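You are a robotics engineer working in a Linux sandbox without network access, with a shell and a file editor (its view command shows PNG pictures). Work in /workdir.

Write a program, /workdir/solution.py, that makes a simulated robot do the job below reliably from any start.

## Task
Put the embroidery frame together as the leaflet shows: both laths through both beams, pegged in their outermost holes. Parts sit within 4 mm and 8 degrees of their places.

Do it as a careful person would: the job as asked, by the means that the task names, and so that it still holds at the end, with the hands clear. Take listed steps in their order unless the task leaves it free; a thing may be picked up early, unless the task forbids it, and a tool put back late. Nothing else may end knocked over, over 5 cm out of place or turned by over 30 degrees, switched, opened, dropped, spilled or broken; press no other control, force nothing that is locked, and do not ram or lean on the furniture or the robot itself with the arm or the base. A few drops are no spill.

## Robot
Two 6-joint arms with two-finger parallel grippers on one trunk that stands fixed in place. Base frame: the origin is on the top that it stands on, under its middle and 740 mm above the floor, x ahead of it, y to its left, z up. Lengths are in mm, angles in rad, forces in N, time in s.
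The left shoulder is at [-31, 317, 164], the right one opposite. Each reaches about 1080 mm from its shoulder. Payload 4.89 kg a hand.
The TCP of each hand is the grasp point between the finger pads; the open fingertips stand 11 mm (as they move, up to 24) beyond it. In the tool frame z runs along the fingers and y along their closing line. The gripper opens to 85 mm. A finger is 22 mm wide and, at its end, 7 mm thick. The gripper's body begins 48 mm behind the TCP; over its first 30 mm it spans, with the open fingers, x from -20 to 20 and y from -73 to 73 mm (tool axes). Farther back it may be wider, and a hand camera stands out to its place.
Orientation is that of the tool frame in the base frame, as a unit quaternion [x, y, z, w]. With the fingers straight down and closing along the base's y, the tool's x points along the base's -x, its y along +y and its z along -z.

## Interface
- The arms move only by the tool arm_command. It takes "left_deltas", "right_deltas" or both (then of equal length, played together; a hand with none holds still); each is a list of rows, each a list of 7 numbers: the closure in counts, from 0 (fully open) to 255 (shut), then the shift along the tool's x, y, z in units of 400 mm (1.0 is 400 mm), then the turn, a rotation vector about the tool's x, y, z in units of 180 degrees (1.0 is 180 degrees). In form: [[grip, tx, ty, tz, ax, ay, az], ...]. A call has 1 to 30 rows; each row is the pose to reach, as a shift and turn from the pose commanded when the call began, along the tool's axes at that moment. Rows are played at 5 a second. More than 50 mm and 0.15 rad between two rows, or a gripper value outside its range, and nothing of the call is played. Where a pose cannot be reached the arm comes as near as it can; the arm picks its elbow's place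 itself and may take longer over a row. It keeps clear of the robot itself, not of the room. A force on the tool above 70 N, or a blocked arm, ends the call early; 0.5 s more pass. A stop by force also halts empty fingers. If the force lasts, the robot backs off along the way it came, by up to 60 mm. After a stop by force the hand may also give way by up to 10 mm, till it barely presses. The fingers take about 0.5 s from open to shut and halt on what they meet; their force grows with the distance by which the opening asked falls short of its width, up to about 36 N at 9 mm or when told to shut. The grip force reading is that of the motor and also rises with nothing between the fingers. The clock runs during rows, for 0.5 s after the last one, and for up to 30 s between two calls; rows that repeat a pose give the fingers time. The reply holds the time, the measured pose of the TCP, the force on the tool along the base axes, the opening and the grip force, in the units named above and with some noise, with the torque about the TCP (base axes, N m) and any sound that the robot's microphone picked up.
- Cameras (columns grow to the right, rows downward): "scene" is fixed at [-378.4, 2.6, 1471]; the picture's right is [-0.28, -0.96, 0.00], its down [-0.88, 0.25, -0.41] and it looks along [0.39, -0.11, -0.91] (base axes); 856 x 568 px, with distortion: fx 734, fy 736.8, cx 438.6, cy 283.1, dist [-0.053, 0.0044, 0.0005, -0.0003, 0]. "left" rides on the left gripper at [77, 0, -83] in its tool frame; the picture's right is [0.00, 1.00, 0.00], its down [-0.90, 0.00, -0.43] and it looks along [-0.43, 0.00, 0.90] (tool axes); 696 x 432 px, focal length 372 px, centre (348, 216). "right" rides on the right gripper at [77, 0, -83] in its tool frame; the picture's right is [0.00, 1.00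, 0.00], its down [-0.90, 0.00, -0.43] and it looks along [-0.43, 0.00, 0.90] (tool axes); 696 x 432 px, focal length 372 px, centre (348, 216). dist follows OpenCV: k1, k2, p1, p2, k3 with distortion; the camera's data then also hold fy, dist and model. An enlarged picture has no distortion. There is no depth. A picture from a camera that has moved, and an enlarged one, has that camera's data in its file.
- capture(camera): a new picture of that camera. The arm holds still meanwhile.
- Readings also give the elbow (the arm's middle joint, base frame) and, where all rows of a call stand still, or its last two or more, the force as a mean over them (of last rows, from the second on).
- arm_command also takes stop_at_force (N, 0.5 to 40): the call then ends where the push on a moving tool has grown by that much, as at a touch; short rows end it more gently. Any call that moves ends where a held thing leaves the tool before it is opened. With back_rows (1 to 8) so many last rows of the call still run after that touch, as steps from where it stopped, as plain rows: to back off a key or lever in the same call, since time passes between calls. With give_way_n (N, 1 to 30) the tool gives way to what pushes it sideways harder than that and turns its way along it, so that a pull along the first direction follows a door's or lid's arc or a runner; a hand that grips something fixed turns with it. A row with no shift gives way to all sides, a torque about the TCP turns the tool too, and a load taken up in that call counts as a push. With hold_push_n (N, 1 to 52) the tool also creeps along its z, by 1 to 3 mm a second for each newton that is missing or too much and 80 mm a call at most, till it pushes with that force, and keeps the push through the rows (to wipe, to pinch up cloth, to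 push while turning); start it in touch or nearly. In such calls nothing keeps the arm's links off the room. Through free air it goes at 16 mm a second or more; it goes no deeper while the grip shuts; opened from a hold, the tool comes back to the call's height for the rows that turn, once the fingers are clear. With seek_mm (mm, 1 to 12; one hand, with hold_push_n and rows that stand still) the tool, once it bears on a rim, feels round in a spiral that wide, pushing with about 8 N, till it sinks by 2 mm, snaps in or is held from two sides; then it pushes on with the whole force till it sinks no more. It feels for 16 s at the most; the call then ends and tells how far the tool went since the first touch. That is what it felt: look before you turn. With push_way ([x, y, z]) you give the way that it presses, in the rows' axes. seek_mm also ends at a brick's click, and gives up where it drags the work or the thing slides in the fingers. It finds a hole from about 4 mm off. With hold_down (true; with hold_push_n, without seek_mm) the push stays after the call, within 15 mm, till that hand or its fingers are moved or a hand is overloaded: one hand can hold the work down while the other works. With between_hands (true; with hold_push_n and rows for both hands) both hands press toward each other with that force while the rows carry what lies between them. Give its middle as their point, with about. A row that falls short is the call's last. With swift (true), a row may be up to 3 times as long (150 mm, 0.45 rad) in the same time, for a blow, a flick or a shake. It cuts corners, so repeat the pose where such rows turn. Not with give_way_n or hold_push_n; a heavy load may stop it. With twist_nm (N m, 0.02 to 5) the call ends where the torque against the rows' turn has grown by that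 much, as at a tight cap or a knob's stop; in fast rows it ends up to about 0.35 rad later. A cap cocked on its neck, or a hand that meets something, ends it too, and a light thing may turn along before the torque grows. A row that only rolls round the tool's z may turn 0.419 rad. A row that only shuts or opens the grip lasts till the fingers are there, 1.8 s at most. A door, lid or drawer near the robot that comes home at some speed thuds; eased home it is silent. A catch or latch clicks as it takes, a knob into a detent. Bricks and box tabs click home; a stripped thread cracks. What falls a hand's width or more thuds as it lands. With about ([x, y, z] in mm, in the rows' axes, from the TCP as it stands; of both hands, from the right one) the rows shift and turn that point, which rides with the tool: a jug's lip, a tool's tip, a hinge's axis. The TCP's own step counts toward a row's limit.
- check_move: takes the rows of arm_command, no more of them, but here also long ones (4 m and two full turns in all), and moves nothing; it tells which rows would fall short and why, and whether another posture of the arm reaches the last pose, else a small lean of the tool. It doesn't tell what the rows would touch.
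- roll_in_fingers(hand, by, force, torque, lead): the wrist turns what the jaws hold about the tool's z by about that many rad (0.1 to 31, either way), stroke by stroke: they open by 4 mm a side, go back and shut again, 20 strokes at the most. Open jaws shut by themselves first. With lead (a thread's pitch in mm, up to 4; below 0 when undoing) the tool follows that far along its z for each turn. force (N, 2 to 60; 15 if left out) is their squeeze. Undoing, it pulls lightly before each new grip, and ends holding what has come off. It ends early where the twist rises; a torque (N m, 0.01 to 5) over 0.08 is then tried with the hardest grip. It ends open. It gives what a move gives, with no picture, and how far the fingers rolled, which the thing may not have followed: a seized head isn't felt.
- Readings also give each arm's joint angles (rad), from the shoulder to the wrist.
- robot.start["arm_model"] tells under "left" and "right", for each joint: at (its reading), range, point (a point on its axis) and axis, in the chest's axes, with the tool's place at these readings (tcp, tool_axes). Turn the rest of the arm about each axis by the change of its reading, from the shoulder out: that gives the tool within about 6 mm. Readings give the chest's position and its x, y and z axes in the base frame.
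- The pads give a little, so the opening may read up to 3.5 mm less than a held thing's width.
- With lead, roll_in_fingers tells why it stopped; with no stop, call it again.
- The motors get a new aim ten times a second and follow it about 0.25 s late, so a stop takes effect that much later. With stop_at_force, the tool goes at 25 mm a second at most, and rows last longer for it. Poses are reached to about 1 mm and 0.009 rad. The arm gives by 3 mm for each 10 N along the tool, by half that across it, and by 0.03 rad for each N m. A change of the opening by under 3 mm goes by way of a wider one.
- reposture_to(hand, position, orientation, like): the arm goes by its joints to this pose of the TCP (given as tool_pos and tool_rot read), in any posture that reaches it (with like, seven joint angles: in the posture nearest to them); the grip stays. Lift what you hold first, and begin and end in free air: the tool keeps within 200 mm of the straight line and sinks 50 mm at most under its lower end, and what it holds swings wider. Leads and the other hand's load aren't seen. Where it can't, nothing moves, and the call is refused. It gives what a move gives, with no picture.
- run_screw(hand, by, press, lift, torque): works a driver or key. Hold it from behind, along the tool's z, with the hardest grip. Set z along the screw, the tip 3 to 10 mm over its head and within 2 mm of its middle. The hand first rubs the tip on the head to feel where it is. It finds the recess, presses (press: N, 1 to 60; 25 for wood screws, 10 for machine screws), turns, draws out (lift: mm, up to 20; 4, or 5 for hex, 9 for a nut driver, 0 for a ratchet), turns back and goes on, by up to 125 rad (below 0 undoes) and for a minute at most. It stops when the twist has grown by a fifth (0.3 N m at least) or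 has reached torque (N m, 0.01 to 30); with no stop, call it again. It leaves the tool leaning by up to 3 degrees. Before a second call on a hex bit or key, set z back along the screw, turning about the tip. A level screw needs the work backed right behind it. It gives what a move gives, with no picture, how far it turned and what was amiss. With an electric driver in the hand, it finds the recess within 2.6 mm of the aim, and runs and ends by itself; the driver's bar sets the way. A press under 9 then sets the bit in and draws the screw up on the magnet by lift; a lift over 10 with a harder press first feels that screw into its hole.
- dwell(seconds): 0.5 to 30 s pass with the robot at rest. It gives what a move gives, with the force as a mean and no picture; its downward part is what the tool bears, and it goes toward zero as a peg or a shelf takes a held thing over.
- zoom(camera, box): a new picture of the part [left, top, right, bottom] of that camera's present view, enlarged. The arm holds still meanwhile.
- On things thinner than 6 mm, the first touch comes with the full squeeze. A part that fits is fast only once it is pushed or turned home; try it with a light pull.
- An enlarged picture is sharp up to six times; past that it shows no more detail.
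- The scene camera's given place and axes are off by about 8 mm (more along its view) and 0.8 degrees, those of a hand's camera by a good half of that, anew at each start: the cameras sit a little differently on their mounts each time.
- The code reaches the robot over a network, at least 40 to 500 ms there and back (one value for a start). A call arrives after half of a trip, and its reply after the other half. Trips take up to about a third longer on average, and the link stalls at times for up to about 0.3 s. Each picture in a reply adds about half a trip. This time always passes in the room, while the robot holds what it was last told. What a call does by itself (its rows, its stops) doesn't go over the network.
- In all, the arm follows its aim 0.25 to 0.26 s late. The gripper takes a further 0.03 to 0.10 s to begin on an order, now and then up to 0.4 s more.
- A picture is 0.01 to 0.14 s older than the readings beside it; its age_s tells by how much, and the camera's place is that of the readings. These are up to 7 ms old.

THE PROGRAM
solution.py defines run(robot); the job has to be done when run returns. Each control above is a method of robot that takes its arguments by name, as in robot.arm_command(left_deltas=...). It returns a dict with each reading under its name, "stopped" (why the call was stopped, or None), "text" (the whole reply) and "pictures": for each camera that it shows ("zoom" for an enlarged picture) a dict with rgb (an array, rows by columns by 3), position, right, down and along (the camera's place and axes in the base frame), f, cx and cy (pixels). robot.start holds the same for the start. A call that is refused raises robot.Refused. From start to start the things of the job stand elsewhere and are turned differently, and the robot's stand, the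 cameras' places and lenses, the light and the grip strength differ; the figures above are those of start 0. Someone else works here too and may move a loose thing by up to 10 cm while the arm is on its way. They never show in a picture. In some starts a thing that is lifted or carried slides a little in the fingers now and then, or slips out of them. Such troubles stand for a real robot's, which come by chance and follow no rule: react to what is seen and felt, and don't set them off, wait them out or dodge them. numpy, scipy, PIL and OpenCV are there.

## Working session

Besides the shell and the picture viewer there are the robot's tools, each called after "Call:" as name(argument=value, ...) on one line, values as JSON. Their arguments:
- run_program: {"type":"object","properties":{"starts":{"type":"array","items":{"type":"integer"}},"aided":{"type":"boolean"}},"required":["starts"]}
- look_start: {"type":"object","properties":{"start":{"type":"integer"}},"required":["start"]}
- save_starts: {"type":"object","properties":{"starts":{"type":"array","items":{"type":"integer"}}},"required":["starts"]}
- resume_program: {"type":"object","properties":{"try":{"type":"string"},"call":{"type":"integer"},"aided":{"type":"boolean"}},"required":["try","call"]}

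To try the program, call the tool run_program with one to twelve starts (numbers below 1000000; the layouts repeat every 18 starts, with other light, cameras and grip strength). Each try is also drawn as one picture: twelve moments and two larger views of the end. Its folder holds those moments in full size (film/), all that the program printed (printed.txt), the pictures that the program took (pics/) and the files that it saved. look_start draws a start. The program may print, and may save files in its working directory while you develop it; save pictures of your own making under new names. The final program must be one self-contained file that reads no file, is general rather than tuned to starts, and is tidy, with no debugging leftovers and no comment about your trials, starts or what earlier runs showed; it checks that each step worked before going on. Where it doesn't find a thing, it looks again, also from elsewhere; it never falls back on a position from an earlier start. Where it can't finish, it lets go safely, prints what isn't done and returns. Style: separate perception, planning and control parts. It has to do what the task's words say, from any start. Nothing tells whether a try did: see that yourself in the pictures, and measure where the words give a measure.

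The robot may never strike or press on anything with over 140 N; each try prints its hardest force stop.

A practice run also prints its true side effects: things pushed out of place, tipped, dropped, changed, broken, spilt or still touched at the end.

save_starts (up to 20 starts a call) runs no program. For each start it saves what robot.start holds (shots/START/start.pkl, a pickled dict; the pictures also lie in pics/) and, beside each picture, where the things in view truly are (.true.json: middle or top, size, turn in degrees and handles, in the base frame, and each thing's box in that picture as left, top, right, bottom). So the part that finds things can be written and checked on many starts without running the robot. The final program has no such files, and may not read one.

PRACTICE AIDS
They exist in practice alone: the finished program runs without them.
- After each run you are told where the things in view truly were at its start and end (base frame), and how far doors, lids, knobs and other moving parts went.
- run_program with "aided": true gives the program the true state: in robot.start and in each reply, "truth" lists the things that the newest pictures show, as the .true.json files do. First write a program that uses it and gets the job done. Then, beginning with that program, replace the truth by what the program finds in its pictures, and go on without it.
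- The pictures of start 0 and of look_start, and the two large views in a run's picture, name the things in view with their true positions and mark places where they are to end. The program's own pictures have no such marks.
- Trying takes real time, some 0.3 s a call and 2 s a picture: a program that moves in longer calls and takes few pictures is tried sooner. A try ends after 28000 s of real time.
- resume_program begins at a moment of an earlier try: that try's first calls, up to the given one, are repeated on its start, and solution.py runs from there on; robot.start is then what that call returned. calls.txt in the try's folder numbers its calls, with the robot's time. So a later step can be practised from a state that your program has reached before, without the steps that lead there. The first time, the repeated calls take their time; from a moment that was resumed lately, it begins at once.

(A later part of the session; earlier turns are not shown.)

View /tmp/m0.png

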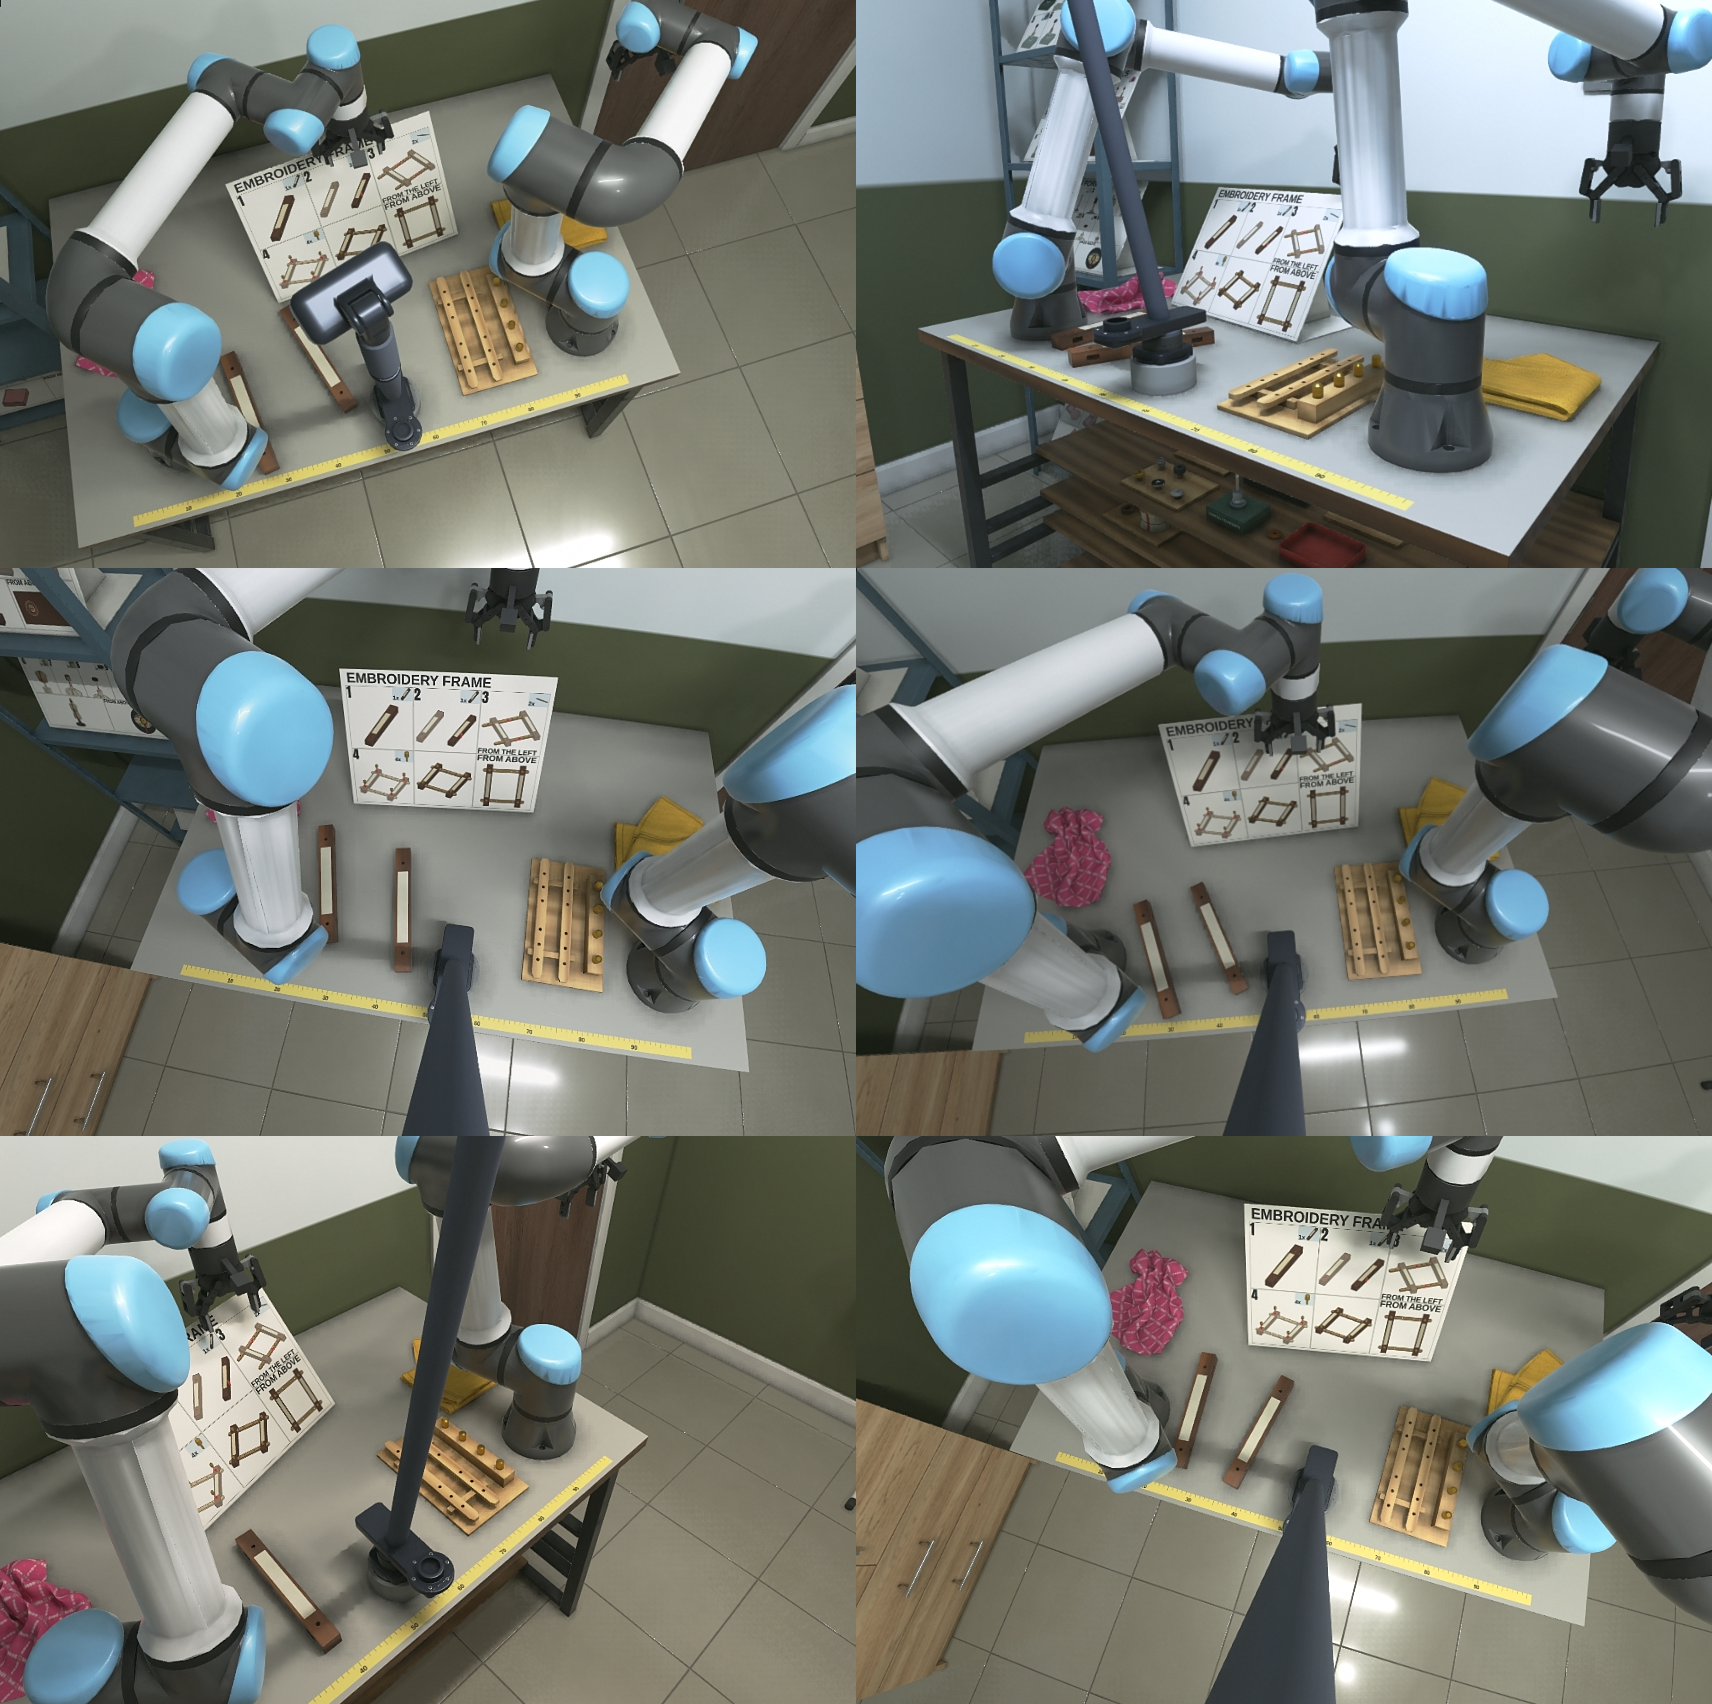

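View /tmp/m1.png

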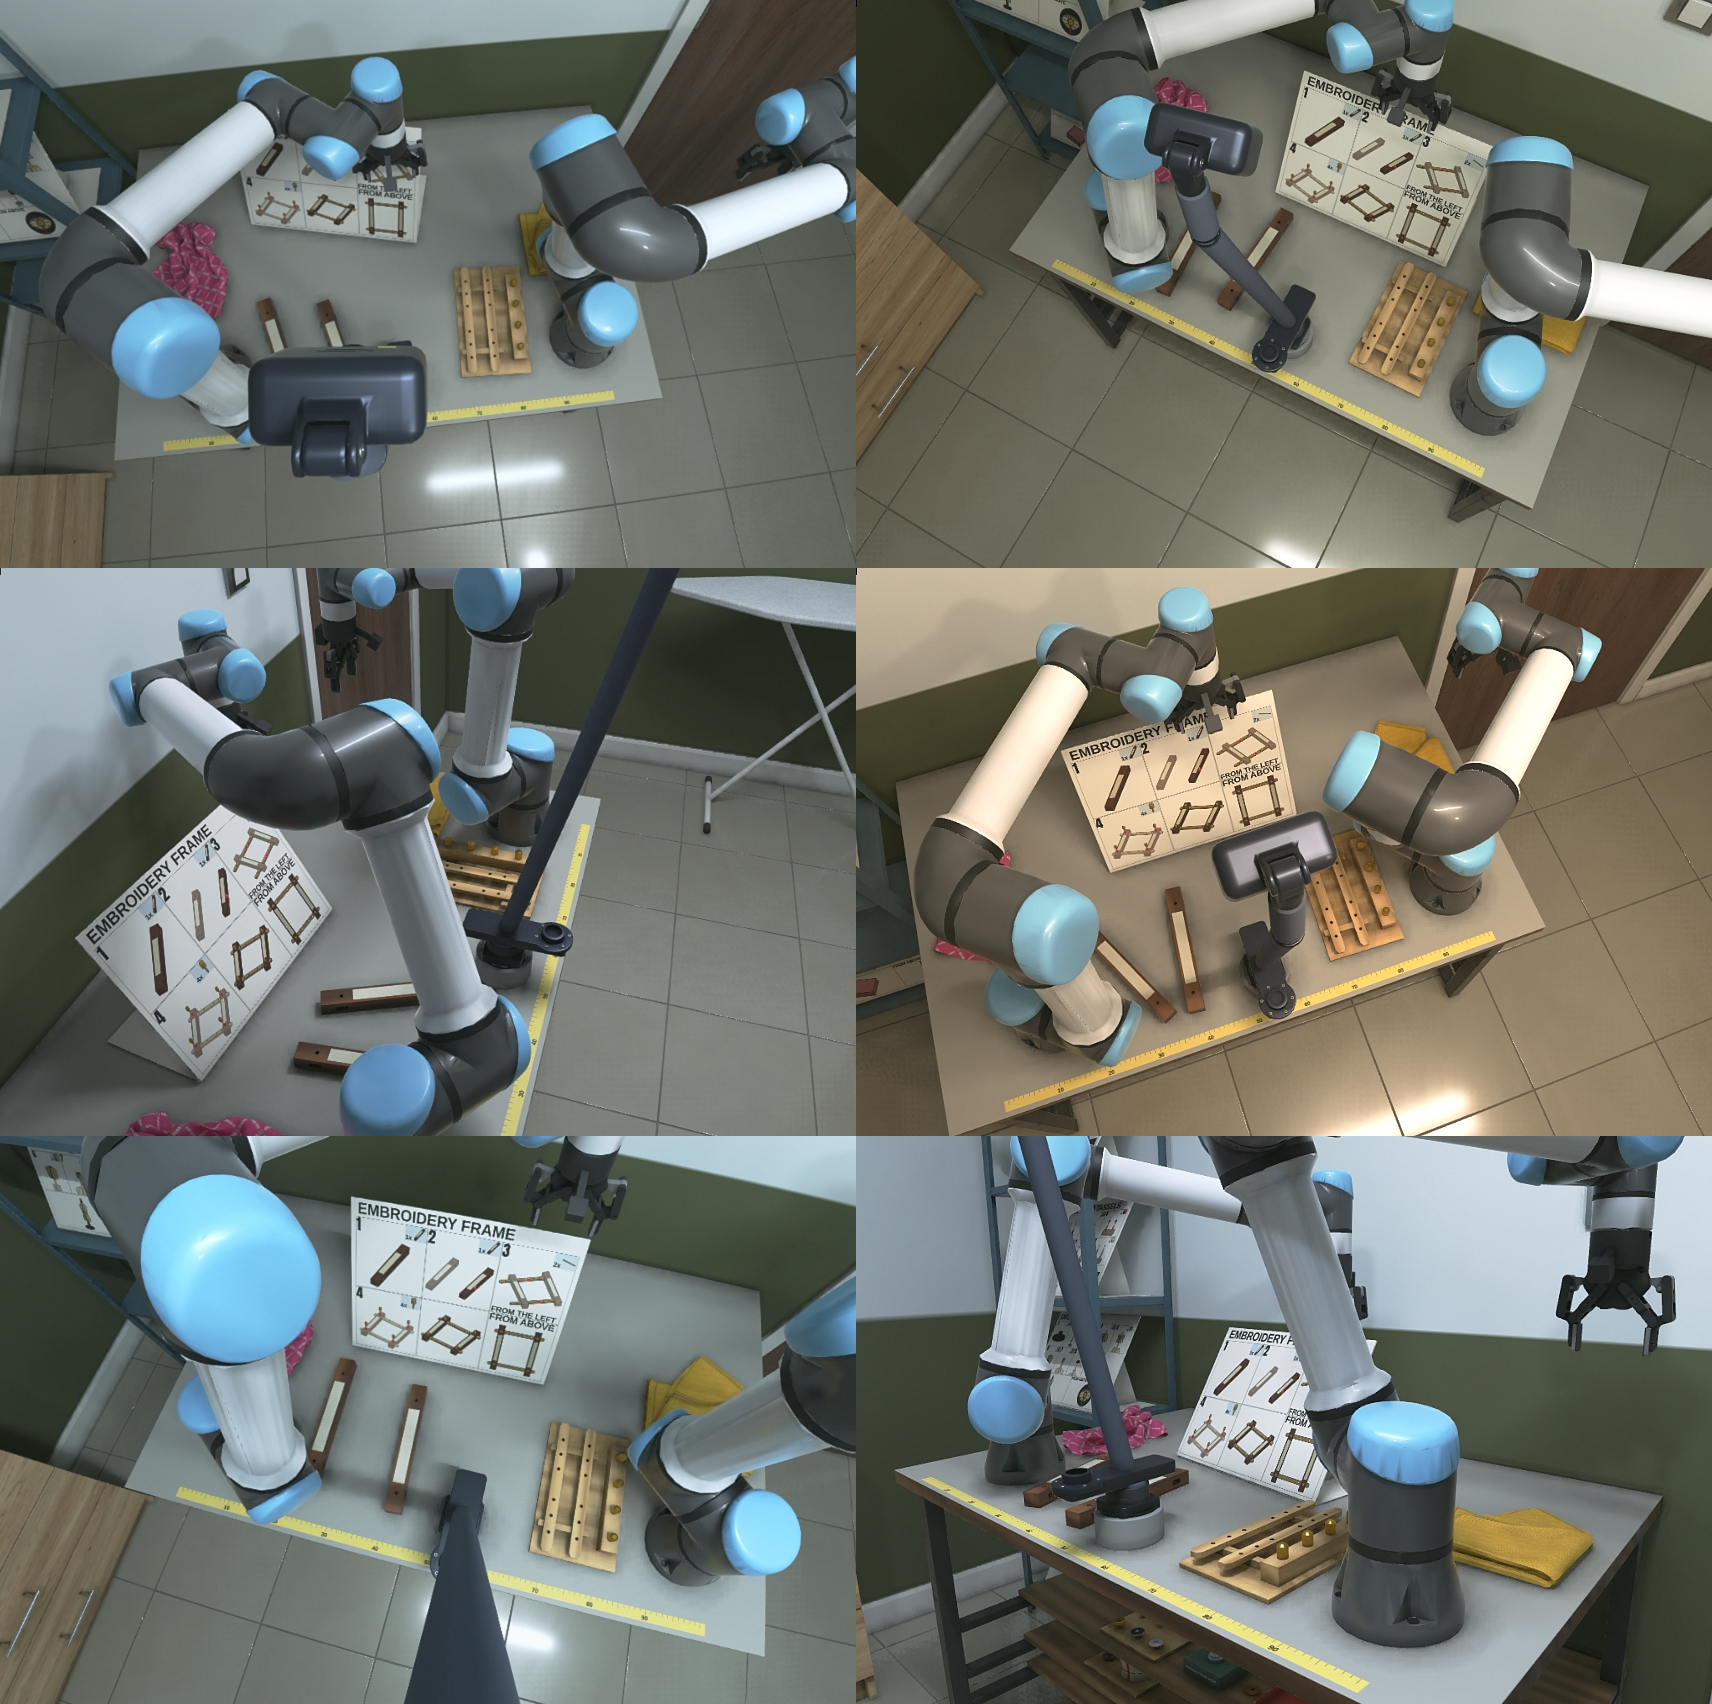

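```bash
cd /workdir; cat > solution.py <<'E'
import numpy as np
from PIL import Image
def run(robot):
    print([m for m in dir(robot) if not m.startswith('_')])
    def z(name,box,cam='scene'):
        r=robot.zoom(camera=cam,box=box)
        p=r['pictures']['zoom']
        print(name,{k:(v if k!='rgb' else v.shape) for k,v in p.items()}, r['text'][:300])
    z('leaf',[330,90,570,250])
    z('l1',[335,110,455,190])
    z('l2',[440,110,560,190])
    z('l3',[345,170,465,250])
    z('l4',[440,170,560,250])
    z('tray',[480,280,660,430])
    z('beams',[280,250,480,410])
E
```

```text
(no output)
```

Call:
run_program(starts=[2], aided=true)

```text
start 2: the program ran to its end; ended at 2 s after 7 calls; force stops 0; side effects: none; picture: runs/002_start2/film.png
truly, at the start (base frame, mm): frame beam middle [114.0, 121.0, 13.0], turned -80.0 degrees; frame beam middle [145.0, 292.0, 13.0], turned -74.0 degrees; frame lath middle [137.0, -162.0, 24.0], turned -91.0 degrees; frame lath middle [137.0, -214.0, 24.0], turned -91.0 degrees; brass peg middle [61.0, -271.0, 32.0], turned 89.0 degrees; brass peg middle [111.0, -271.0, 32.0], turned 89.0 degrees; brass peg middle [161.0, -272.0, 32.0], turned 89.0 degrees; brass peg middle [211.0, -273.0, 32.0], turned 89.0 degrees; frame leaflet middle [459.0, 84.0, 133.0], turned -85.0 degrees; yellow t-shirt middle [322.0, -444.0, 9.0], its own corners (two of the hem, then the upper outer ends) [[388.0, -323.0, 2.0], [381.0, -324.0, 16.0], [459.0, -425.0, 9.0], [468.0, -435.0, 10.0]], the middle of its top edge [226.0, -347.0, 23.0], 32% lying open
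truly, at the end (base frame, mm): frame beam middle [114.0, 121.0, 13.0], turned -80.0 degrees; frame beam middle [145.0, 292.0, 13.0], turned -74.0 degrees; frame lath middle [137.0, -162.0, 24.0], turned -91.0 degrees; frame lath middle [137.0, -214.0, 24.0], turned -91.0 degrees; brass peg middle [61.0, -271.0, 32.0], turned 89.0 degrees; brass peg middle [111.0, -271.0, 32.0], turned 89.0 degrees; brass peg middle [161.0, -272.0, 32.0], turned 89.0 degrees; brass peg middle [211.0, -273.0, 32.0], turned 89.0 degrees; frame leaflet middle [459.0, 84.0, 133.0], turned -85.0 degrees; yellow t-shirt middle [322.0, -444.0, 9.0], its own corners (two of the hem, then the upper outer ends) [[388.0, -323.0, 2.0], [381.0, -324.0, 16.0], [459.0, -425.0, 9.0], [468.0, -435.0, 10.0]], the middle of its top edge [226.0, -347.0, 23.0], 32% lying open
['Refused', 'start']
leaf {'position': array([-98.2,   9.3, 830.5]), 'right': array([ 0.1492, -0.9888,  0.    ]), 'down': array([-0.9091, -0.1372, -0.3933]), 'along': array([ 0.3889,  0.0587, -0.9194]), 'f': 1430.4, 'cx': 386.9, 'cy': 683.5, 'age_s': 0.115, 'rgb': (569, 856, 3)} 3.49 times; it has an f, cx and cy of its own
l1 {'position': array([-98.2,   9.3, 830.5]), 'right': array([ 0.1493, -0.9888,  0.    ]), 'down': array([-0.9091, -0.1372, -0.3933]), 'along': array([ 0.3889,  0.0587, -0.9194]), 'f': 2852.9, 'cx': 735.3, 'cy': 1215.9, 'age_s': 0.109, 'rgb': (569, 856, 3)} 6.96 times; it has an f, cx and cy of its own
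l2 {'position': array([-98.2,   9.3, 830.5]), 'right': array([ 0.1493, -0.9888,  0.    ]), 'down': array([-0.9091, -0.1372, -0.3933]), 'along': array([ 0.3889,  0.0587, -0.9194]), 'f': 2843.5, 'cx': -4.4, 'cy': 1213.8, 'age_s': 0.112, 'rgb': (569, 856, 3)} 6.93 times; it has an f, cx and cy of its own
l3 {'position': array([-98.2,   9.3, 830.5]), 'right': array([ 0.1493, -0.9888,  0.    ]), 'down': array([-0.9091, -0.1372, -0.3933]), 'along': array([ 0.3889,  0.0587, -0.9194]), 'f': 2894.4, 'cx': 667.1, 'cy': 801.2, 'age_s': 0.113, 'rgb': (569, 856, 3)} 7.06 times; it has an f, cx and cy of its own
l4 {'position': array([-98.2,   9.3, 830.5]), 'right': array([ 0.1493, -0.9888,  0.    ]), 'down': array([-0.9091, -0.1372, -0.3933]), 'along': array([ 0.3889,  0.0587, -0.9194]), 'f': 2888.0, 'cx': -8.6, 'cy': 800.6, 'age_s': 0.104, 'rgb': (569, 856, 3)} 7.04 times; it has an f, cx and cy of its own
tray {'position': array([-98.2,   9.3, 830.5]), 'right': array([ 0.1493, -0.9888,  0.    ]), 'down': array([-0.9091, -0.1372, -0.3933]), 'along': array([ 0.3889,  0.0587, -0.9194]), 'f': 1525.7, 'cx': -70.6, 'cy': 12.0, 'age_s': 0.111, 'rgb': (569, 856, 3)} 3.72 times; it has an f, cx and cy of its own
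beams {'position': array([-98.2,   9.3, 830.5]), 'right': array([ 0.1493, -0.9888,  0.    ]), 'down': array([-0.9091, -0.1372, -0.3933]), 'along': array([ 0.3889,  0.0587, -0.9194]), 'f': 1446.4, 'cx': 637.7, 'cy': 117.2, 'age_s': 0.125, 'rgb': (569, 856, 3)} 3.53 times; it has an f, cx and cy of its own
```

```bash
cd /workdir; ls -R runs/002_start2; cat runs/002_start2/calls.txt; python3 -c "
from PIL import Image
import glob
f=sorted(glob.glob('runs/002_start2/pics/*zoom*.png'))
print(f)
M=Image.new('RGB',(856*2,569*3))
for i,p in enumerate(f[1:7]): M.paste(Image.open(p),((i%2)*856,(i//2)*569))
M.save('/tmp/a.png')
"
```

```text
runs/002_start2:
calls.txt
film
film.png
pics
printed.txt
solution.py

runs/002_start2/film:
00_0s.png
01_0s.png
02_0s.png
03_0s.png
04_0s.png
05_0s.png
06_2s.png
07_2s.png
08_2s.png
09_2s.png
10_2s.png
11_2s.png

runs/002_start2/pics:
000_left.json
000_left.png
000_right.json
000_right.png
000_scene.json
000_scene.png
001_zoom.json
001_zoom.png
002_zoom.json
002_zoom.png
003_zoom.json
003_zoom.png
004_zoom.json
004_zoom.png
005_zoom.json
005_zoom.png
006_zoom.json
006_zoom.png
007_zoom.json
007_zoom.png
1 0.1 s zoom
2 0.4 s zoom
3 0.7 s zoom
4 0.9 s zoom
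5 1.2 s zoom
6 1.6 s zoom
7 1.9 s zoom
['runs/002_start2/pics/001_zoom.png', 'runs/002_start2/pics/002_zoom.png', 'runs/002_start2/pics/003_zoom.png', 'runs/002_start2/pics/004_zoom.png', 'runs/002_start2/pics/005_zoom.png', 'runs/002_start2/pics/006_zoom.png', 'runs/002_start2/pics/007_zoom.png']
```

View /tmp/a.png

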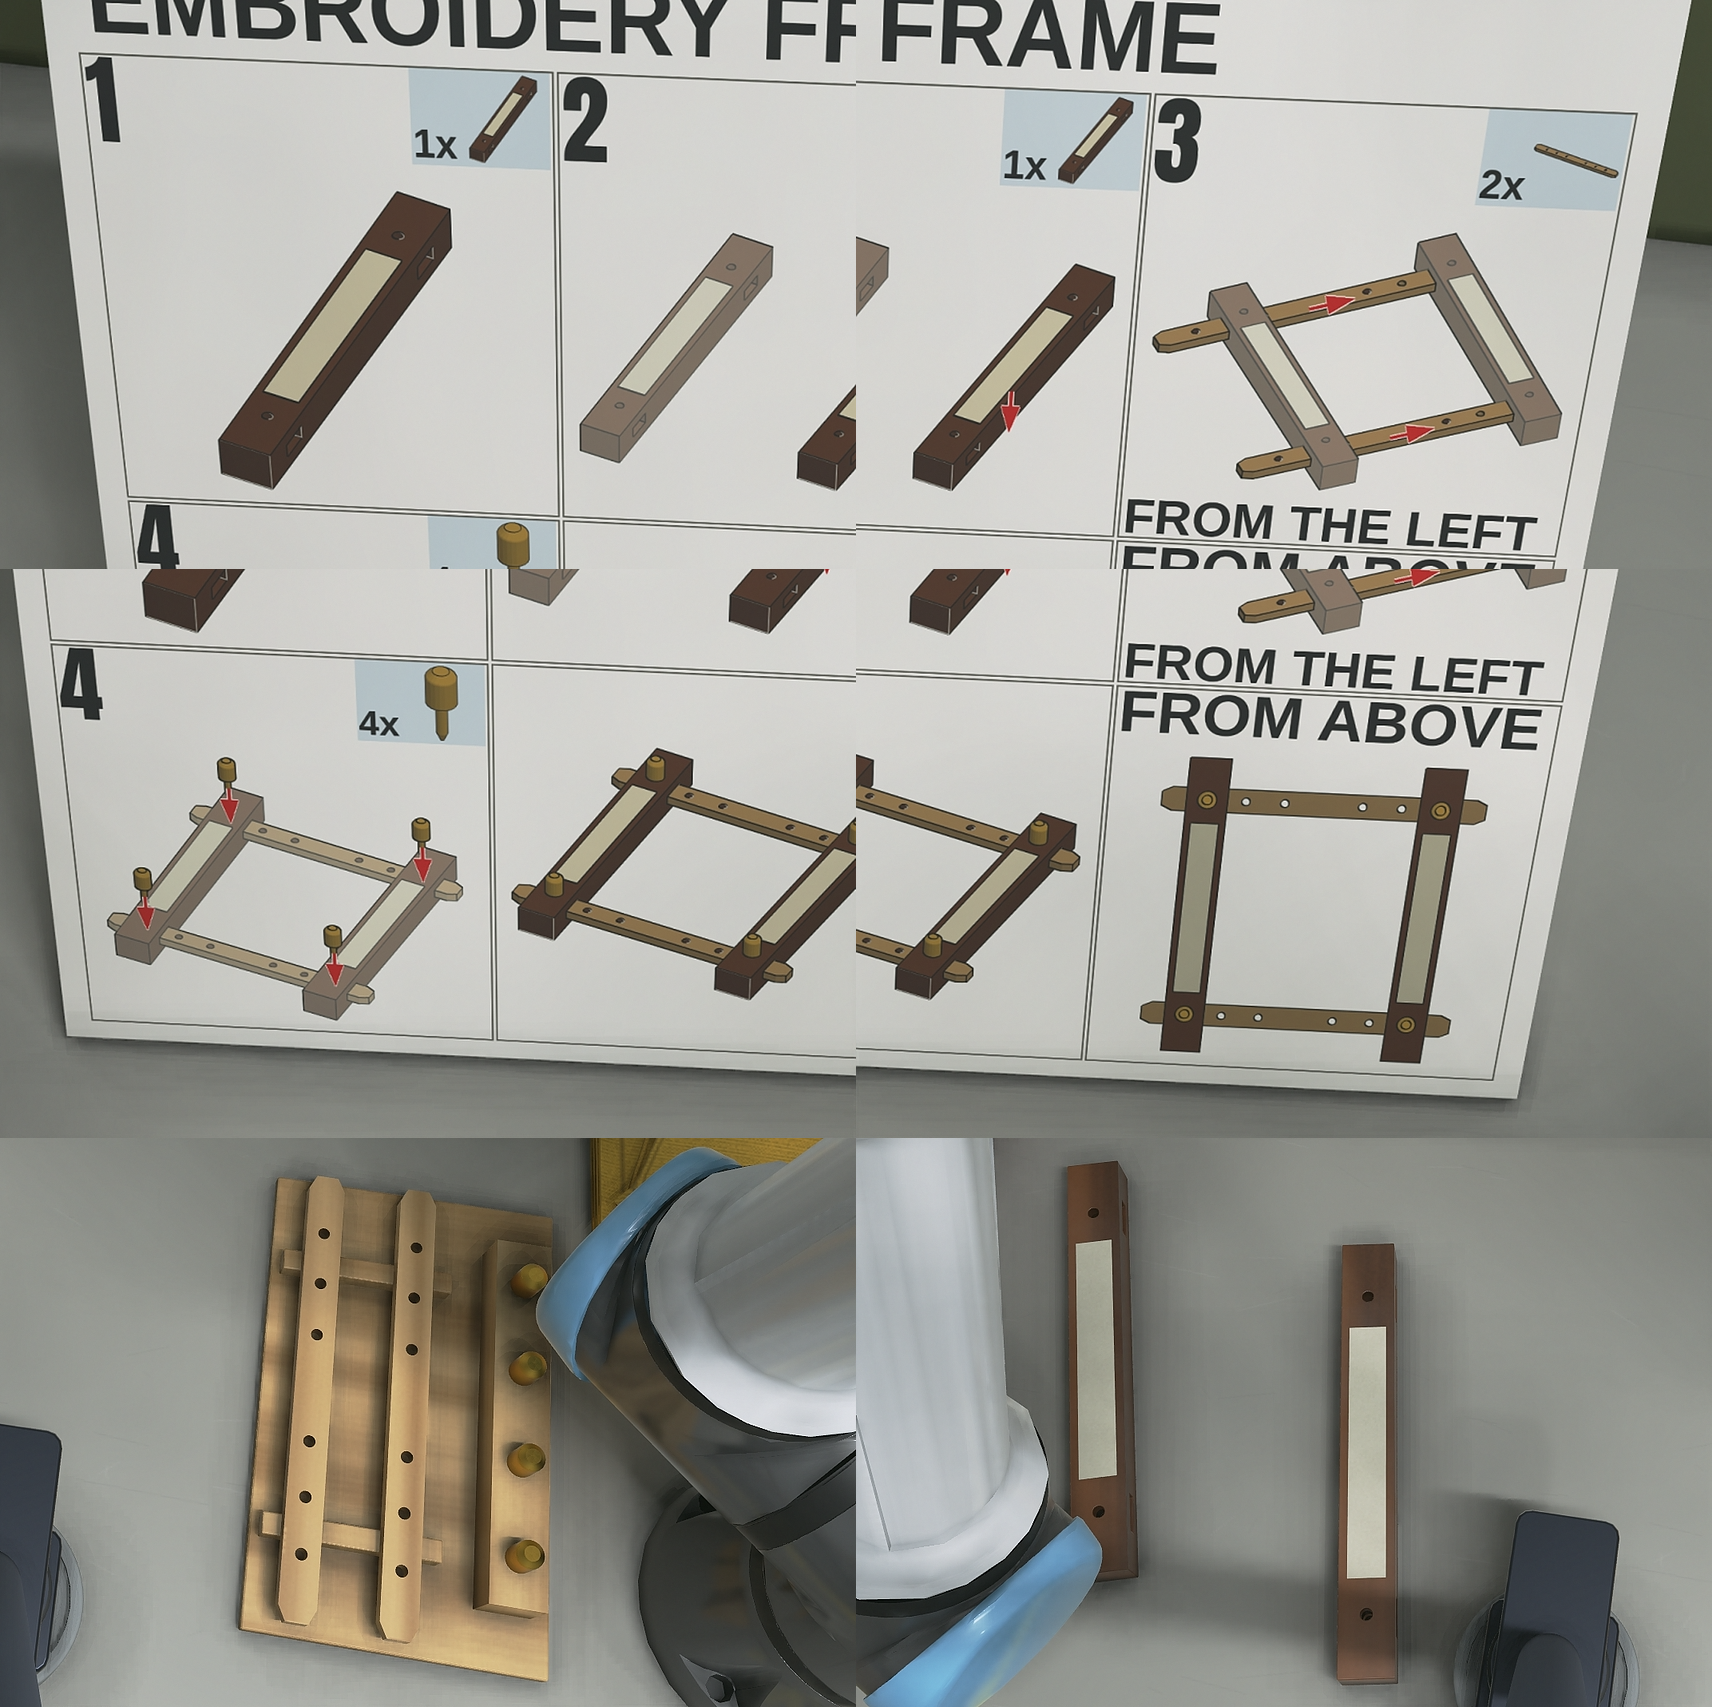

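View /workdir/runs/002_start2/film.png

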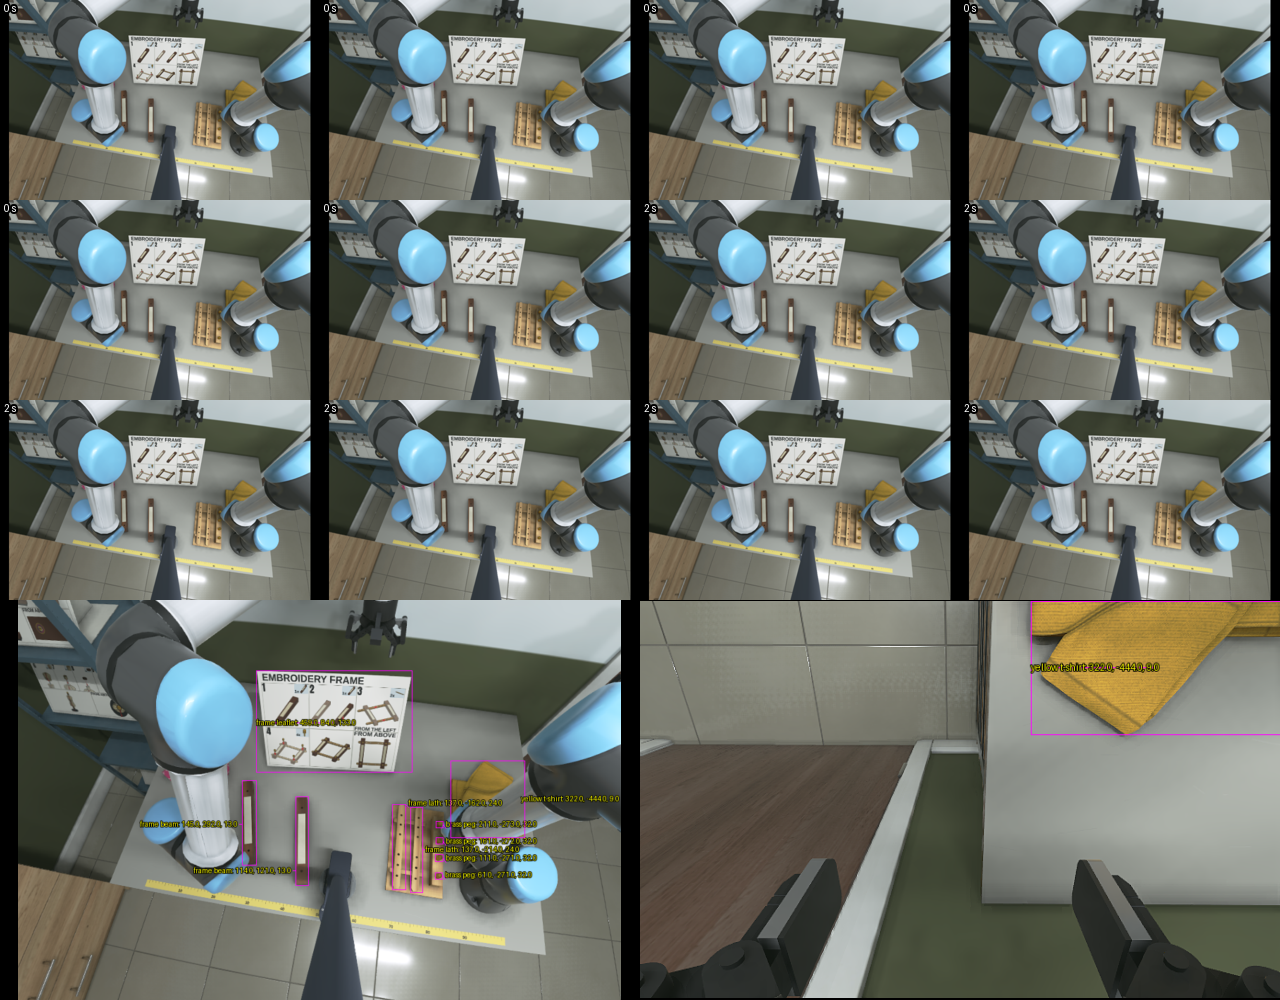

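```bash
cd /workdir; mkdir -p dev; cat > dev/lib0.py <<'E'
import numpy as np, pickle, time
from scipy.spatial.transform import Rotation as Rot
R0=np.diag([-1.,1,-1])
def Rz(a): return Rot.from_euler('z',a,degrees=True).as_matrix()
def ori(yaw=0,pitch=0,roll=0):
    return Rz(yaw)@R0@Rot.from_euler('y',pitch,degrees=True).as_matrix()@Rot.from_euler('x',roll,degrees=True).as_matrix()
class A:
    def __init__(s,robot):
        s.r=robot; s.last=robot.start; s.grip={'left':0,'right':0}
    def pose(s,h): return np.array(s.last[h+'_tool_pos']),Rot.from_quat(s.last[h+'_tool_rot']).as_matrix()
    def rows(s,h,p,R,step=45,astep=.14,n=None):
        p0,Ra=s.pose(h); d=Ra.T@(np.array(p,float)-p0); w=Rot.from_matrix(Ra.T@R).as_rotvec()
        n=n or max(1,int(np.ceil(max(np.linalg.norm(d)/step,np.linalg.norm(w)/astep))))
        return [[s.grip[h],*(d*k/n/400),*(w*k/n/np.pi)] for k in range(1,n+1)]
    def go(s,h,p,R,step=45,**kw):
        while True:
            rows=s.rows(h,p,R,step)
            s.last=s.r.arm_command(**{h+'_deltas':[[float(x) for x in r] for r in rows[:30]]},**kw)
            if len(rows)<=30 or s.last['stopped']: break
        q,Q=s.pose(h)
        print('go',h,np.round(p,1),'err',np.round(q-p,2),np.round(Rot.from_matrix(Q@R.T).as_rotvec(),4),s.last['stopped'],'F',s.last[h+'_contact_force'],'q',s.last[h+'_joint angles'],list(s.last.get('pictures',{})),'t',s.last['t'])
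        return s.last
    def check(s,h,p,R):
        try: return s.r.check_move(**{h+'_deltas':[[float(x) for x in r] for r in s.rows(h,p,R,n=1)]})['text']
        except s.r.Refused as e: return 'REFUSED '+str(e)
E
cat dev/lib0.py > solution.py; cat >> solution.py <<'E'
def run(robot):
    a=A(robot)
    print(robot.start.keys()); print(robot.start['truth'])
    r=a.go('left',[400,0,360],ori(0))
    print(r['text']); print(r.keys())
    r=a.go('left',[230,50,330],ori(-90))
    robot.capture(camera='left')
    r=a.go('left',[230,50,330],ori(-180))
    robot.capture(camera='left')
    robot.capture(camera='scene')
    r=a.go('left',[200,50,200],ori(-90))
    for p in ([110,-160,40],[30,-270,60],[210,-270,60],[110,120,20],[110,200,20],[110,290,20],[60,0,20],[100,0,20],[140,0,20],[250,250,20],[250,330,20],[0,150,20],[-100,150,20],[-150,250,20]):
        for y in (0,-90,-180):
            print('L',p,y,a.check('left',p,ori(y)))
    for p in ([110,-160,40],[110,-212,40],[200,-212,40],[30,-270,60],[210,-270,60]):
        for y in (0,90,180):
            print('R',p,y,a.check('right',p,ori(y)))
E
```

```text
(no output)
```

Call:
run_program(starts=[2], aided=true)

```text
start 2: the program ran to its end; ended at 23 s after 64 calls; force stops 0; side effects: none; picture: runs/003_start2/film.png
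truly, at the start (base frame, mm): frame beam middle [114.0, 121.0, 13.0], turned -80.0 degrees; frame beam middle [145.0, 292.0, 13.0], turned -74.0 degrees; frame lath middle [137.0, -162.0, 24.0], turned -91.0 degrees; frame lath middle [137.0, -214.0, 24.0], turned -91.0 degrees; brass peg middle [61.0, -271.0, 32.0], turned 89.0 degrees; brass peg middle [111.0, -271.0, 32.0], turned 89.0 degrees; brass peg middle [161.0, -272.0, 32.0], turned 89.0 degrees; brass peg middle [211.0, -273.0, 32.0], turned 89.0 degrees; frame leaflet middle [459.0, 84.0, 133.0], turned -85.0 degrees; yellow t-shirt middle [322.0, -444.0, 9.0], its own corners (two of the hem, then the upper outer ends) [[388.0, -323.0, 2.0], [381.0, -324.0, 16.0], [459.0, -425.0, 9.0], [468.0, -435.0, 10.0]], the middle of its top edge [226.0, -347.0, 23.0], 32% lying open
truly, at the end (base frame, mm): frame beam middle [114.0, 121.0, 13.0], turned -80.0 degrees; frame beam middle [145.0, 292.0, 13.0], turned -74.0 degrees; frame lath middle [137.0, -162.0, 24.0], turned -91.0 degrees; frame lath middle [137.0, -214.0, 24.0], turned -91.0 degrees; brass peg middle [61.0, -271.0, 32.0], turned 89.0 degrees; brass peg middle [111.0, -271.0, 32.0], turned 89.0 degrees; brass peg middle [161.0, -272.0, 32.0], turned 89.0 degrees; brass peg middle [211.0, -273.0, 32.0], turned 89.0 degrees; frame leaflet middle [459.0, 84.0, 133.0], turned -85.0 degrees; yellow t-shirt middle [322.0, -444.0, 9.0], its own corners (two of the hem, then the upper outer ends) [[388.0, -323.0, 2.0], [381.0, -324.0, 16.0], [459.0, -425.0, 9.0], [468.0, -435.0, 10.0]], the middle of its top edge [226.0, -347.0, 23.0], 32% lying open; lath board middle [137.0, -217.0, 17.0], turned -91.0 degrees
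[110, -160, 40] 180 every row is in reach
R [110, -212, 40] 0 right hand would fall short: row 1 (row 1: the arm would meet the robot's body; short by 233.0 mm and 0.0 rad; no clear posture reaches the last pose from here; it does with the tool turned by [-0.262, 0.0, 0.0] rad about the base axes)
R [110, -212, 40] 90 right hand would fall short: row 1 (row 1: the arm would meet the robot's body; short by 256.0 mm and 0.716 rad; no clear posture reaches the last pose from here; it does with the tool turned by [0.0, -0.262, 0.0] rad about the base axes)
R [110, -212, 40] 180 right hand would fall short: row 1 (row 1: the arm would meet the robot's body; short by 197.0 mm and 1.082 rad; no clear posture reaches the last pose from here; it does with the tool turned by [0.0, -0.262, 0.0] rad about the base axes)
R [200, -212, 40] 0 every row is in reach
R [200, -212, 40] 90 every row is in reach
R [200, -212, 40] 180 every row is in reach
R [30, -270, 60] 0 right hand would fall short: row 1 (row 1: the arm would meet the robot's body; short by 297.0 mm and 0.0 rad; no clear posture reaches the last pose from here; it does with the tool turned by [-0.524, 0.0, 0.0] rad about the base axes)
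R [30, -270, 60] 90 right hand would fall short: row 1 (row 1: the arm would meet the robot's body; short by 311.0 mm and 0.838 rad; no clear posture reaches the last pose from here; it does with the tool turned by [-0.367, -0.367, 0.0] rad about the base axes)
R [30, -270, 60] 180 right hand would fall short: row 1 (row 1: the arm would meet the robot's body; short by 279.0 mm and 1.501 rad; no clear posture reaches the last pose from here; it does with the tool turned by [-0.524, 0.0, 0.0] rad about the base axes)
R [210, -270, 60] 0 right hand would fall short: row 1 (row 1: the arm would meet the robot's body; short by 97.0 mm and 0.0 rad; no clear posture reaches the last pose from here; it does with the tool turned by [-0.262, 0.0, 0.0] rad about the base axes)
R [210, -270, 60] 90 right hand would fall short: row 1 (row 1: the arm would meet the robot's body; short by 12.0 mm and 0.035 rad; no clear posture reaches the last pose from here; it does with the tool turned by [0.0, -0.262, 0.0] rad about the base axes)
R [210, -270, 60] 180 right hand would fall short: row 1 (row 1: the arm would meet the robot's body; short by 9.0 mm and 0.07 rad; no clear posture reaches the last pose from here; it does with the tool turned by [0.0, -0.262, 0.0] rad about the base axes)
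```

```bash
cd /workdir; cut -c1-330 runs/003_start2/printed.txt | head -80; ls runs/003_start2/pics; cat > dev/mont.py <<'E'
import sys
from PIL import Image, ImageDraw
out=sys.argv[1]; cols=int(sys.argv[2]); fs=sys.argv[3:]
ims=[Image.open(f).convert('RGB') for f in fs]
w=max(i.width for i in ims); h=max(i.height for i in ims)
M=Image.new('RGB',(w*cols,h*((len(ims)+cols-1)//cols)))
for k,(i,f) in enumerate(zip(ims,fs)):
    ImageDraw.Draw(i).text((3,3),f.split('/')[-1],fill=(255,0,255))
    M.paste(i,((k%cols)*w,(k//cols)*h))
if M.width>1900: M=M.resize((1900,M.height*1900//M.width))
M.save(out)
E
```

```text
dict_keys(['stopped', 'text', 't', 'left_tool_pos', 'left_tool_rot', 'left_contact_force', 'left_wrist_torque', 'left_finger_gap', 'left_gripper_force', 'left_joint angles', 'left_elbow', 'right_tool_pos', 'right_tool_rot', 'right_contact_force', 'right_wrist_torque', 'right_finger_gap', 'right_gripper_force', 'right_joint angle
[{'name': 'frame beam', 'centre': [114.0, 121.0, 13.0], 'size': [32.0, 260.0, 26.0], 'yaw': -80.0, 'tilt': 0, 'foot_top_z': [0.0, 26.0]}, {'name': 'frame beam', 'centre': [145.0, 292.0, 13.0], 'size': [32.0, 260.0, 26.0], 'yaw': -74.0, 'tilt': 0, 'foot_top_z': [0.0, 26.0]}, {'name': 'frame lath', 'centre': [137.0, -162.0, 24.0],
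go left [400   0 360] err [-0.6 -0.5 -0.6] [ 0.    -0.002  0.002] None F [-0.2, 0.2, -0.4] q [0.642, 0.075, 0.0, 1.463, 1.538, 1.571, 0.642] [] t 1.6
t: 1.6
left_tool_pos: [399.4, -0.5, 359.4]
left_tool_rot: [-0.001, 1.0, 0.0, 0.001]
left_contact_force: [-0.2, 0.2, -0.4]
left_wrist_torque: [-0.01, -0.02, 0.0]
left_finger_gap: 85.4
left_gripper_force: 0.0
left_joint angles: [0.642, 0.075, 0.0, 1.463, 1.538, 1.571, 0.642]
left_elbow: [80.2, 397.0, 587.3]
right_tool_pos: [468.7, -606.5, 251.0]
right_tool_rot: [-0.001, 1.0, 0.0, 0.0]
right_contact_force: [-0.8, 0.0, 0.1]
right_wrist_torque: [0.01, 0.03, 0.02]
right_finger_gap: 85.1
right_gripper_force: 0.1
right_joint angles: [-0.731, -0.122, 0.0, 1.932, 1.81, 1.571, -0.731]
right_elbow: [25.3, -379.9, 584.5]
left joints allow a turn about the tool's z of: [3.665, -2.269]
chest position: [0.1, -0.0, 164.1]
chest axes: [[1.0, 0.0001, 0.0], [-0.0001, 1.0, 0.0], [0.0, 0.0, 1.0]]
head pan, tilt: [0.15, 1.166]
dict_keys(['stopped', 'text', 't', 'left_tool_pos', 'left_tool_rot', 'left_contact_force', 'left_wrist_torque', 'left_finger_gap', 'left_gripper_force', 'left_joint angles', 'left_elbow', 'right_tool_pos', 'right_tool_rot', 'right_contact_force', 'right_wrist_torque', 'right_finger_gap', 'right_gripper_force', 'right_joint angle
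go left [230  50 330] err [1.1 0.5 0.8] [-0.0014  0.0014 -0.0028] None F [0.2, -0.1, 0.1] q [0.801, -0.257, 0.0, 1.834, 1.58, 1.569, -0.773] [] t 4.7
go left [230  50 330] err [-0.9  0.1 -0.3] [ 0.004  0.002 -0.002] None F [0.7, 0.4, 0.2] q [0.806, -0.253, 0.0, 1.833, 1.574, 1.571, -2.335] [] t 8.1
go left [200  50 200] err [ 0.8 -0.9  0.5] [-0.0028 -0.      0.0057] None F [-0.5, -0.5, -0.2] q [0.862, -0.225, 0.0, 2.15, 1.927, 1.569, -0.703] [] t 11.8
L [110, -160, 40] 0 every row is in reach
L [110, -160, 40] -90 every row is in reach
L [110, -160, 40] -180 every row is in reach
L [30, -270, 60] 0 left hand would fall short: row 1 (row 1: the arm would meet the other arm; short by 84.0 mm and 0.332 rad; no clear posture reaches the last pose from here)
L [30, -270, 60] -90 left hand would fall short: row 1 (row 1: the arm would meet the other arm; short by 53.0 mm and 0.0 rad; no clear posture reaches the last pose from here; it does with the tool turned by [0.0, -0.262, 0.0] rad about the base axes)
L [30, -270, 60] -180 left hand would fall short: row 1 (row 1: the arm would meet the other arm; short by 113.0 mm and 0.471 rad; no clear posture reaches the last pose from here)
L [210, -270, 60] 0 left hand would fall short: row 1 (row 1: the arm would meet the other arm; short by 108.0 mm and 0.471 rad; no clear posture reaches the last pose from here)
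L [210, -270, 60] -90 left hand would fall short: row 1 (row 1: the arm would meet the other arm; short by 97.0 mm and 0.0 rad; no clear posture reaches the last pose from here)
L [210, -270, 60] -180 left hand would fall short: row 1 (row 1: the arm would meet the other arm; short by 86.0 mm and 0.384 rad; no clear posture reaches the last pose from here)
L [110, 120, 20] 0 every row is in reach
L [110, 120, 20] -90 every row is in reach
L [110, 120, 20] -180 every row is in reach
L [110, 200, 20] 0 left hand would fall short: row 1 (row 1: the arm would meet the robot's body; short by 25.0 mm and 0.157 rad; no clear posture reaches the last pose from here; it does with the tool turned by [0.0, 0.262, 0.0] rad about the base axes)
L [110, 200, 20] -90 left hand would fall short: row 1 (row 1: the arm would meet the robot's body; short by 25.0 mm and 0.0 rad; no clear posture reaches the last pose from here; it does with the tool turned by [0.0, 0.262, 0.0] rad about the base axes)
L [110, 200, 20] -180 left hand would fall short: row 1 (row 1: the arm would meet the robot's body; short by 25.0 mm and 0.157 rad; no clear posture reaches the last pose from here; it does with the tool turned by [0.262, 0.0, 0.0] rad about the base axes)
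L [110, 290, 20] 0 left hand would fall short: row 1 (row 1: the arm would meet the robot's body; short by 106.0 mm and 0.524 rad; no clear posture reaches the last pose from here)
L [110, 290, 20] -90 left hand would fall short: row 1 (row 1: the arm would meet the robot's body; short by 83.0 mm and 0.0 rad; no clear posture reaches the last pose from here; it does with the tool turned by [0.367, 0.367, 0.0] rad about the base axes)
L [110, 290, 20] -180 left hand would fall short: row 1 (row 1: the arm would meet the robot's body; short by 84.0 mm and 0.419 rad; no clear posture reaches the last pose from here)
L [60, 0, 20] 0 left hand would fall short: row 1 (row 1: the arm would meet the robot's body; short by 39.0 mm and 0.262 rad; no clear posture reaches the last pose from here; it does with the tool turned by [-0.524, 0.0, 0.0] rad about the base axes)
L [60, 0, 20] -90 left hand would fall short: row 1 (row 1: the arm would meet the robot's body; short by 60.0 mm and 0.0 rad; no clear posture reaches the last pose from here)
L [60, 0, 20] -180 left hand would fall short: row 1 (row 1: the arm would meet the robot's body; short by 15.0 mm and 0.105 rad; no clear posture reaches the last pose from here; it does with the tool turned by [-0.192, 0.192, 0.0] rad about the base axes)
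L [100, 0, 20] 0 left hand would fall short: row 1 (row 1: the arm would meet the robot's body; short by 16.0 mm and 0.122 rad; no clear posture reaches the last pose from here; it does with the tool turned by [-0.192, 0.192, 0.0] rad about the base axes)
L [100, 0, 20] -90 left hand would fall short: row 1 (row 1: the arm would meet the robot's body; short by 23.0 mm and 0.0 rad; no clear posture reaches the last pose from here)
L [100, 0, 20] -180 every row is in reach
L [140, 0, 20] 0 every row is in reach
L [140, 0, 20] -90 every row is in reach
L [140, 0, 20] -180 every row is in reach
L [250, 250, 20] 0 every row is in reach
L [250, 250, 20] -90 every row is in reach
L [250, 250, 20] -180 every row is in reach
L [250, 330, 20] 0 left hand would fall short: row 1 (row 1: the arm would meet the robot's body; short by 58.0 mm and 0.262 rad; no clear posture reaches the last pose from here; it does with the tool turned by [0.0, 0.262, 0.0] rad about the base axes)
L [250, 330, 20] -90 left hand would fall short: row 1 (row 1: the arm would meet the robot's body; short by 57.0 mm and 0.0 rad; another posture of the arm reaches the last pose)
L [250, 330, 20] -180 left hand would fall short: row 1 (row 1: the arm would meet the robot's body; short by 58.0 mm and 0.279 rad; another posture of the arm reaches the last pose)
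L [0, 150, 20] 0 every row is in reach
L [0, 150, 20] -90 every row is in reach
L [0, 150, 20] -180 every row is in reach
L [-100, 150, 20] 0 every row is in reach
L [-100, 150, 20] -90 every row is in reach
L [-100, 150, 20] -180 every row is in reach
L [-150, 250, 20] 0 every row is in reach
L [-150, 250, 20] -90 every row is in reach
L [-150, 250, 20] -180 every row is in reach
R [110, -160, 40] 0 right hand would fall short: row 1 (row 1: the arm would meet the robot's body; short by 242.0 mm and 0.0 rad; another posture of the arm reaches the last pose)
R [110, -160, 40] 90 right hand would fall short: row 1 (row 1: the arm would meet the robot's body; short by 251.0 mm and 0.646 rad; another posture of the arm reaches the last pose)
R [110, -160, 40] 180 every row is in reach
R [110, -212, 40] 0 right hand would fall short: row 1 (row 1: the arm would meet the robot's body; short by 233.0 mm and 0.0 rad; no clear posture reaches the last pose from here; it does with the tool turned by [-0.262, 0.0, 0.0] rad about the base axes)
R [110, -212, 40] 90 right hand would fall short: row 1 (row 1: the arm would meet the robot's body; short by 256.0 mm and 0.716 rad; no clear posture reaches the last pose from here; it does with the tool turned by [0.0, -0.262, 0.0] rad about the base axes)
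R [110, -212, 40] 180 right hand would fall short: row 1 (row 1: the arm would meet the robot's body; short by 197.0 mm and 1.082 rad; no clear posture reaches the last pose from here; it does with the tool turned by [0.0, -0.262, 0.0] rad about the base axes)
R [200, -212, 40] 0 every row is in reach
R [200, -212, 40] 90 every row is in reach
R [200, -212, 40] 180 every row is in reach
R [30, -270, 60] 0 right hand would fall short: row 1 (row 1: the arm would meet the robot's body; short by 297.0 mm and 0.0 rad; no clear posture reaches the last pose from here; it does with the tool turned by [-0.524, 0.0, 0.0] rad about the base axes)
000_left.json
000_left.png
000_right.json
000_right.png
000_scene.json
000_scene.png
003_left.json
003_left.png
006_left.json
006_left.png
007_scene.json
007_scene.png
```

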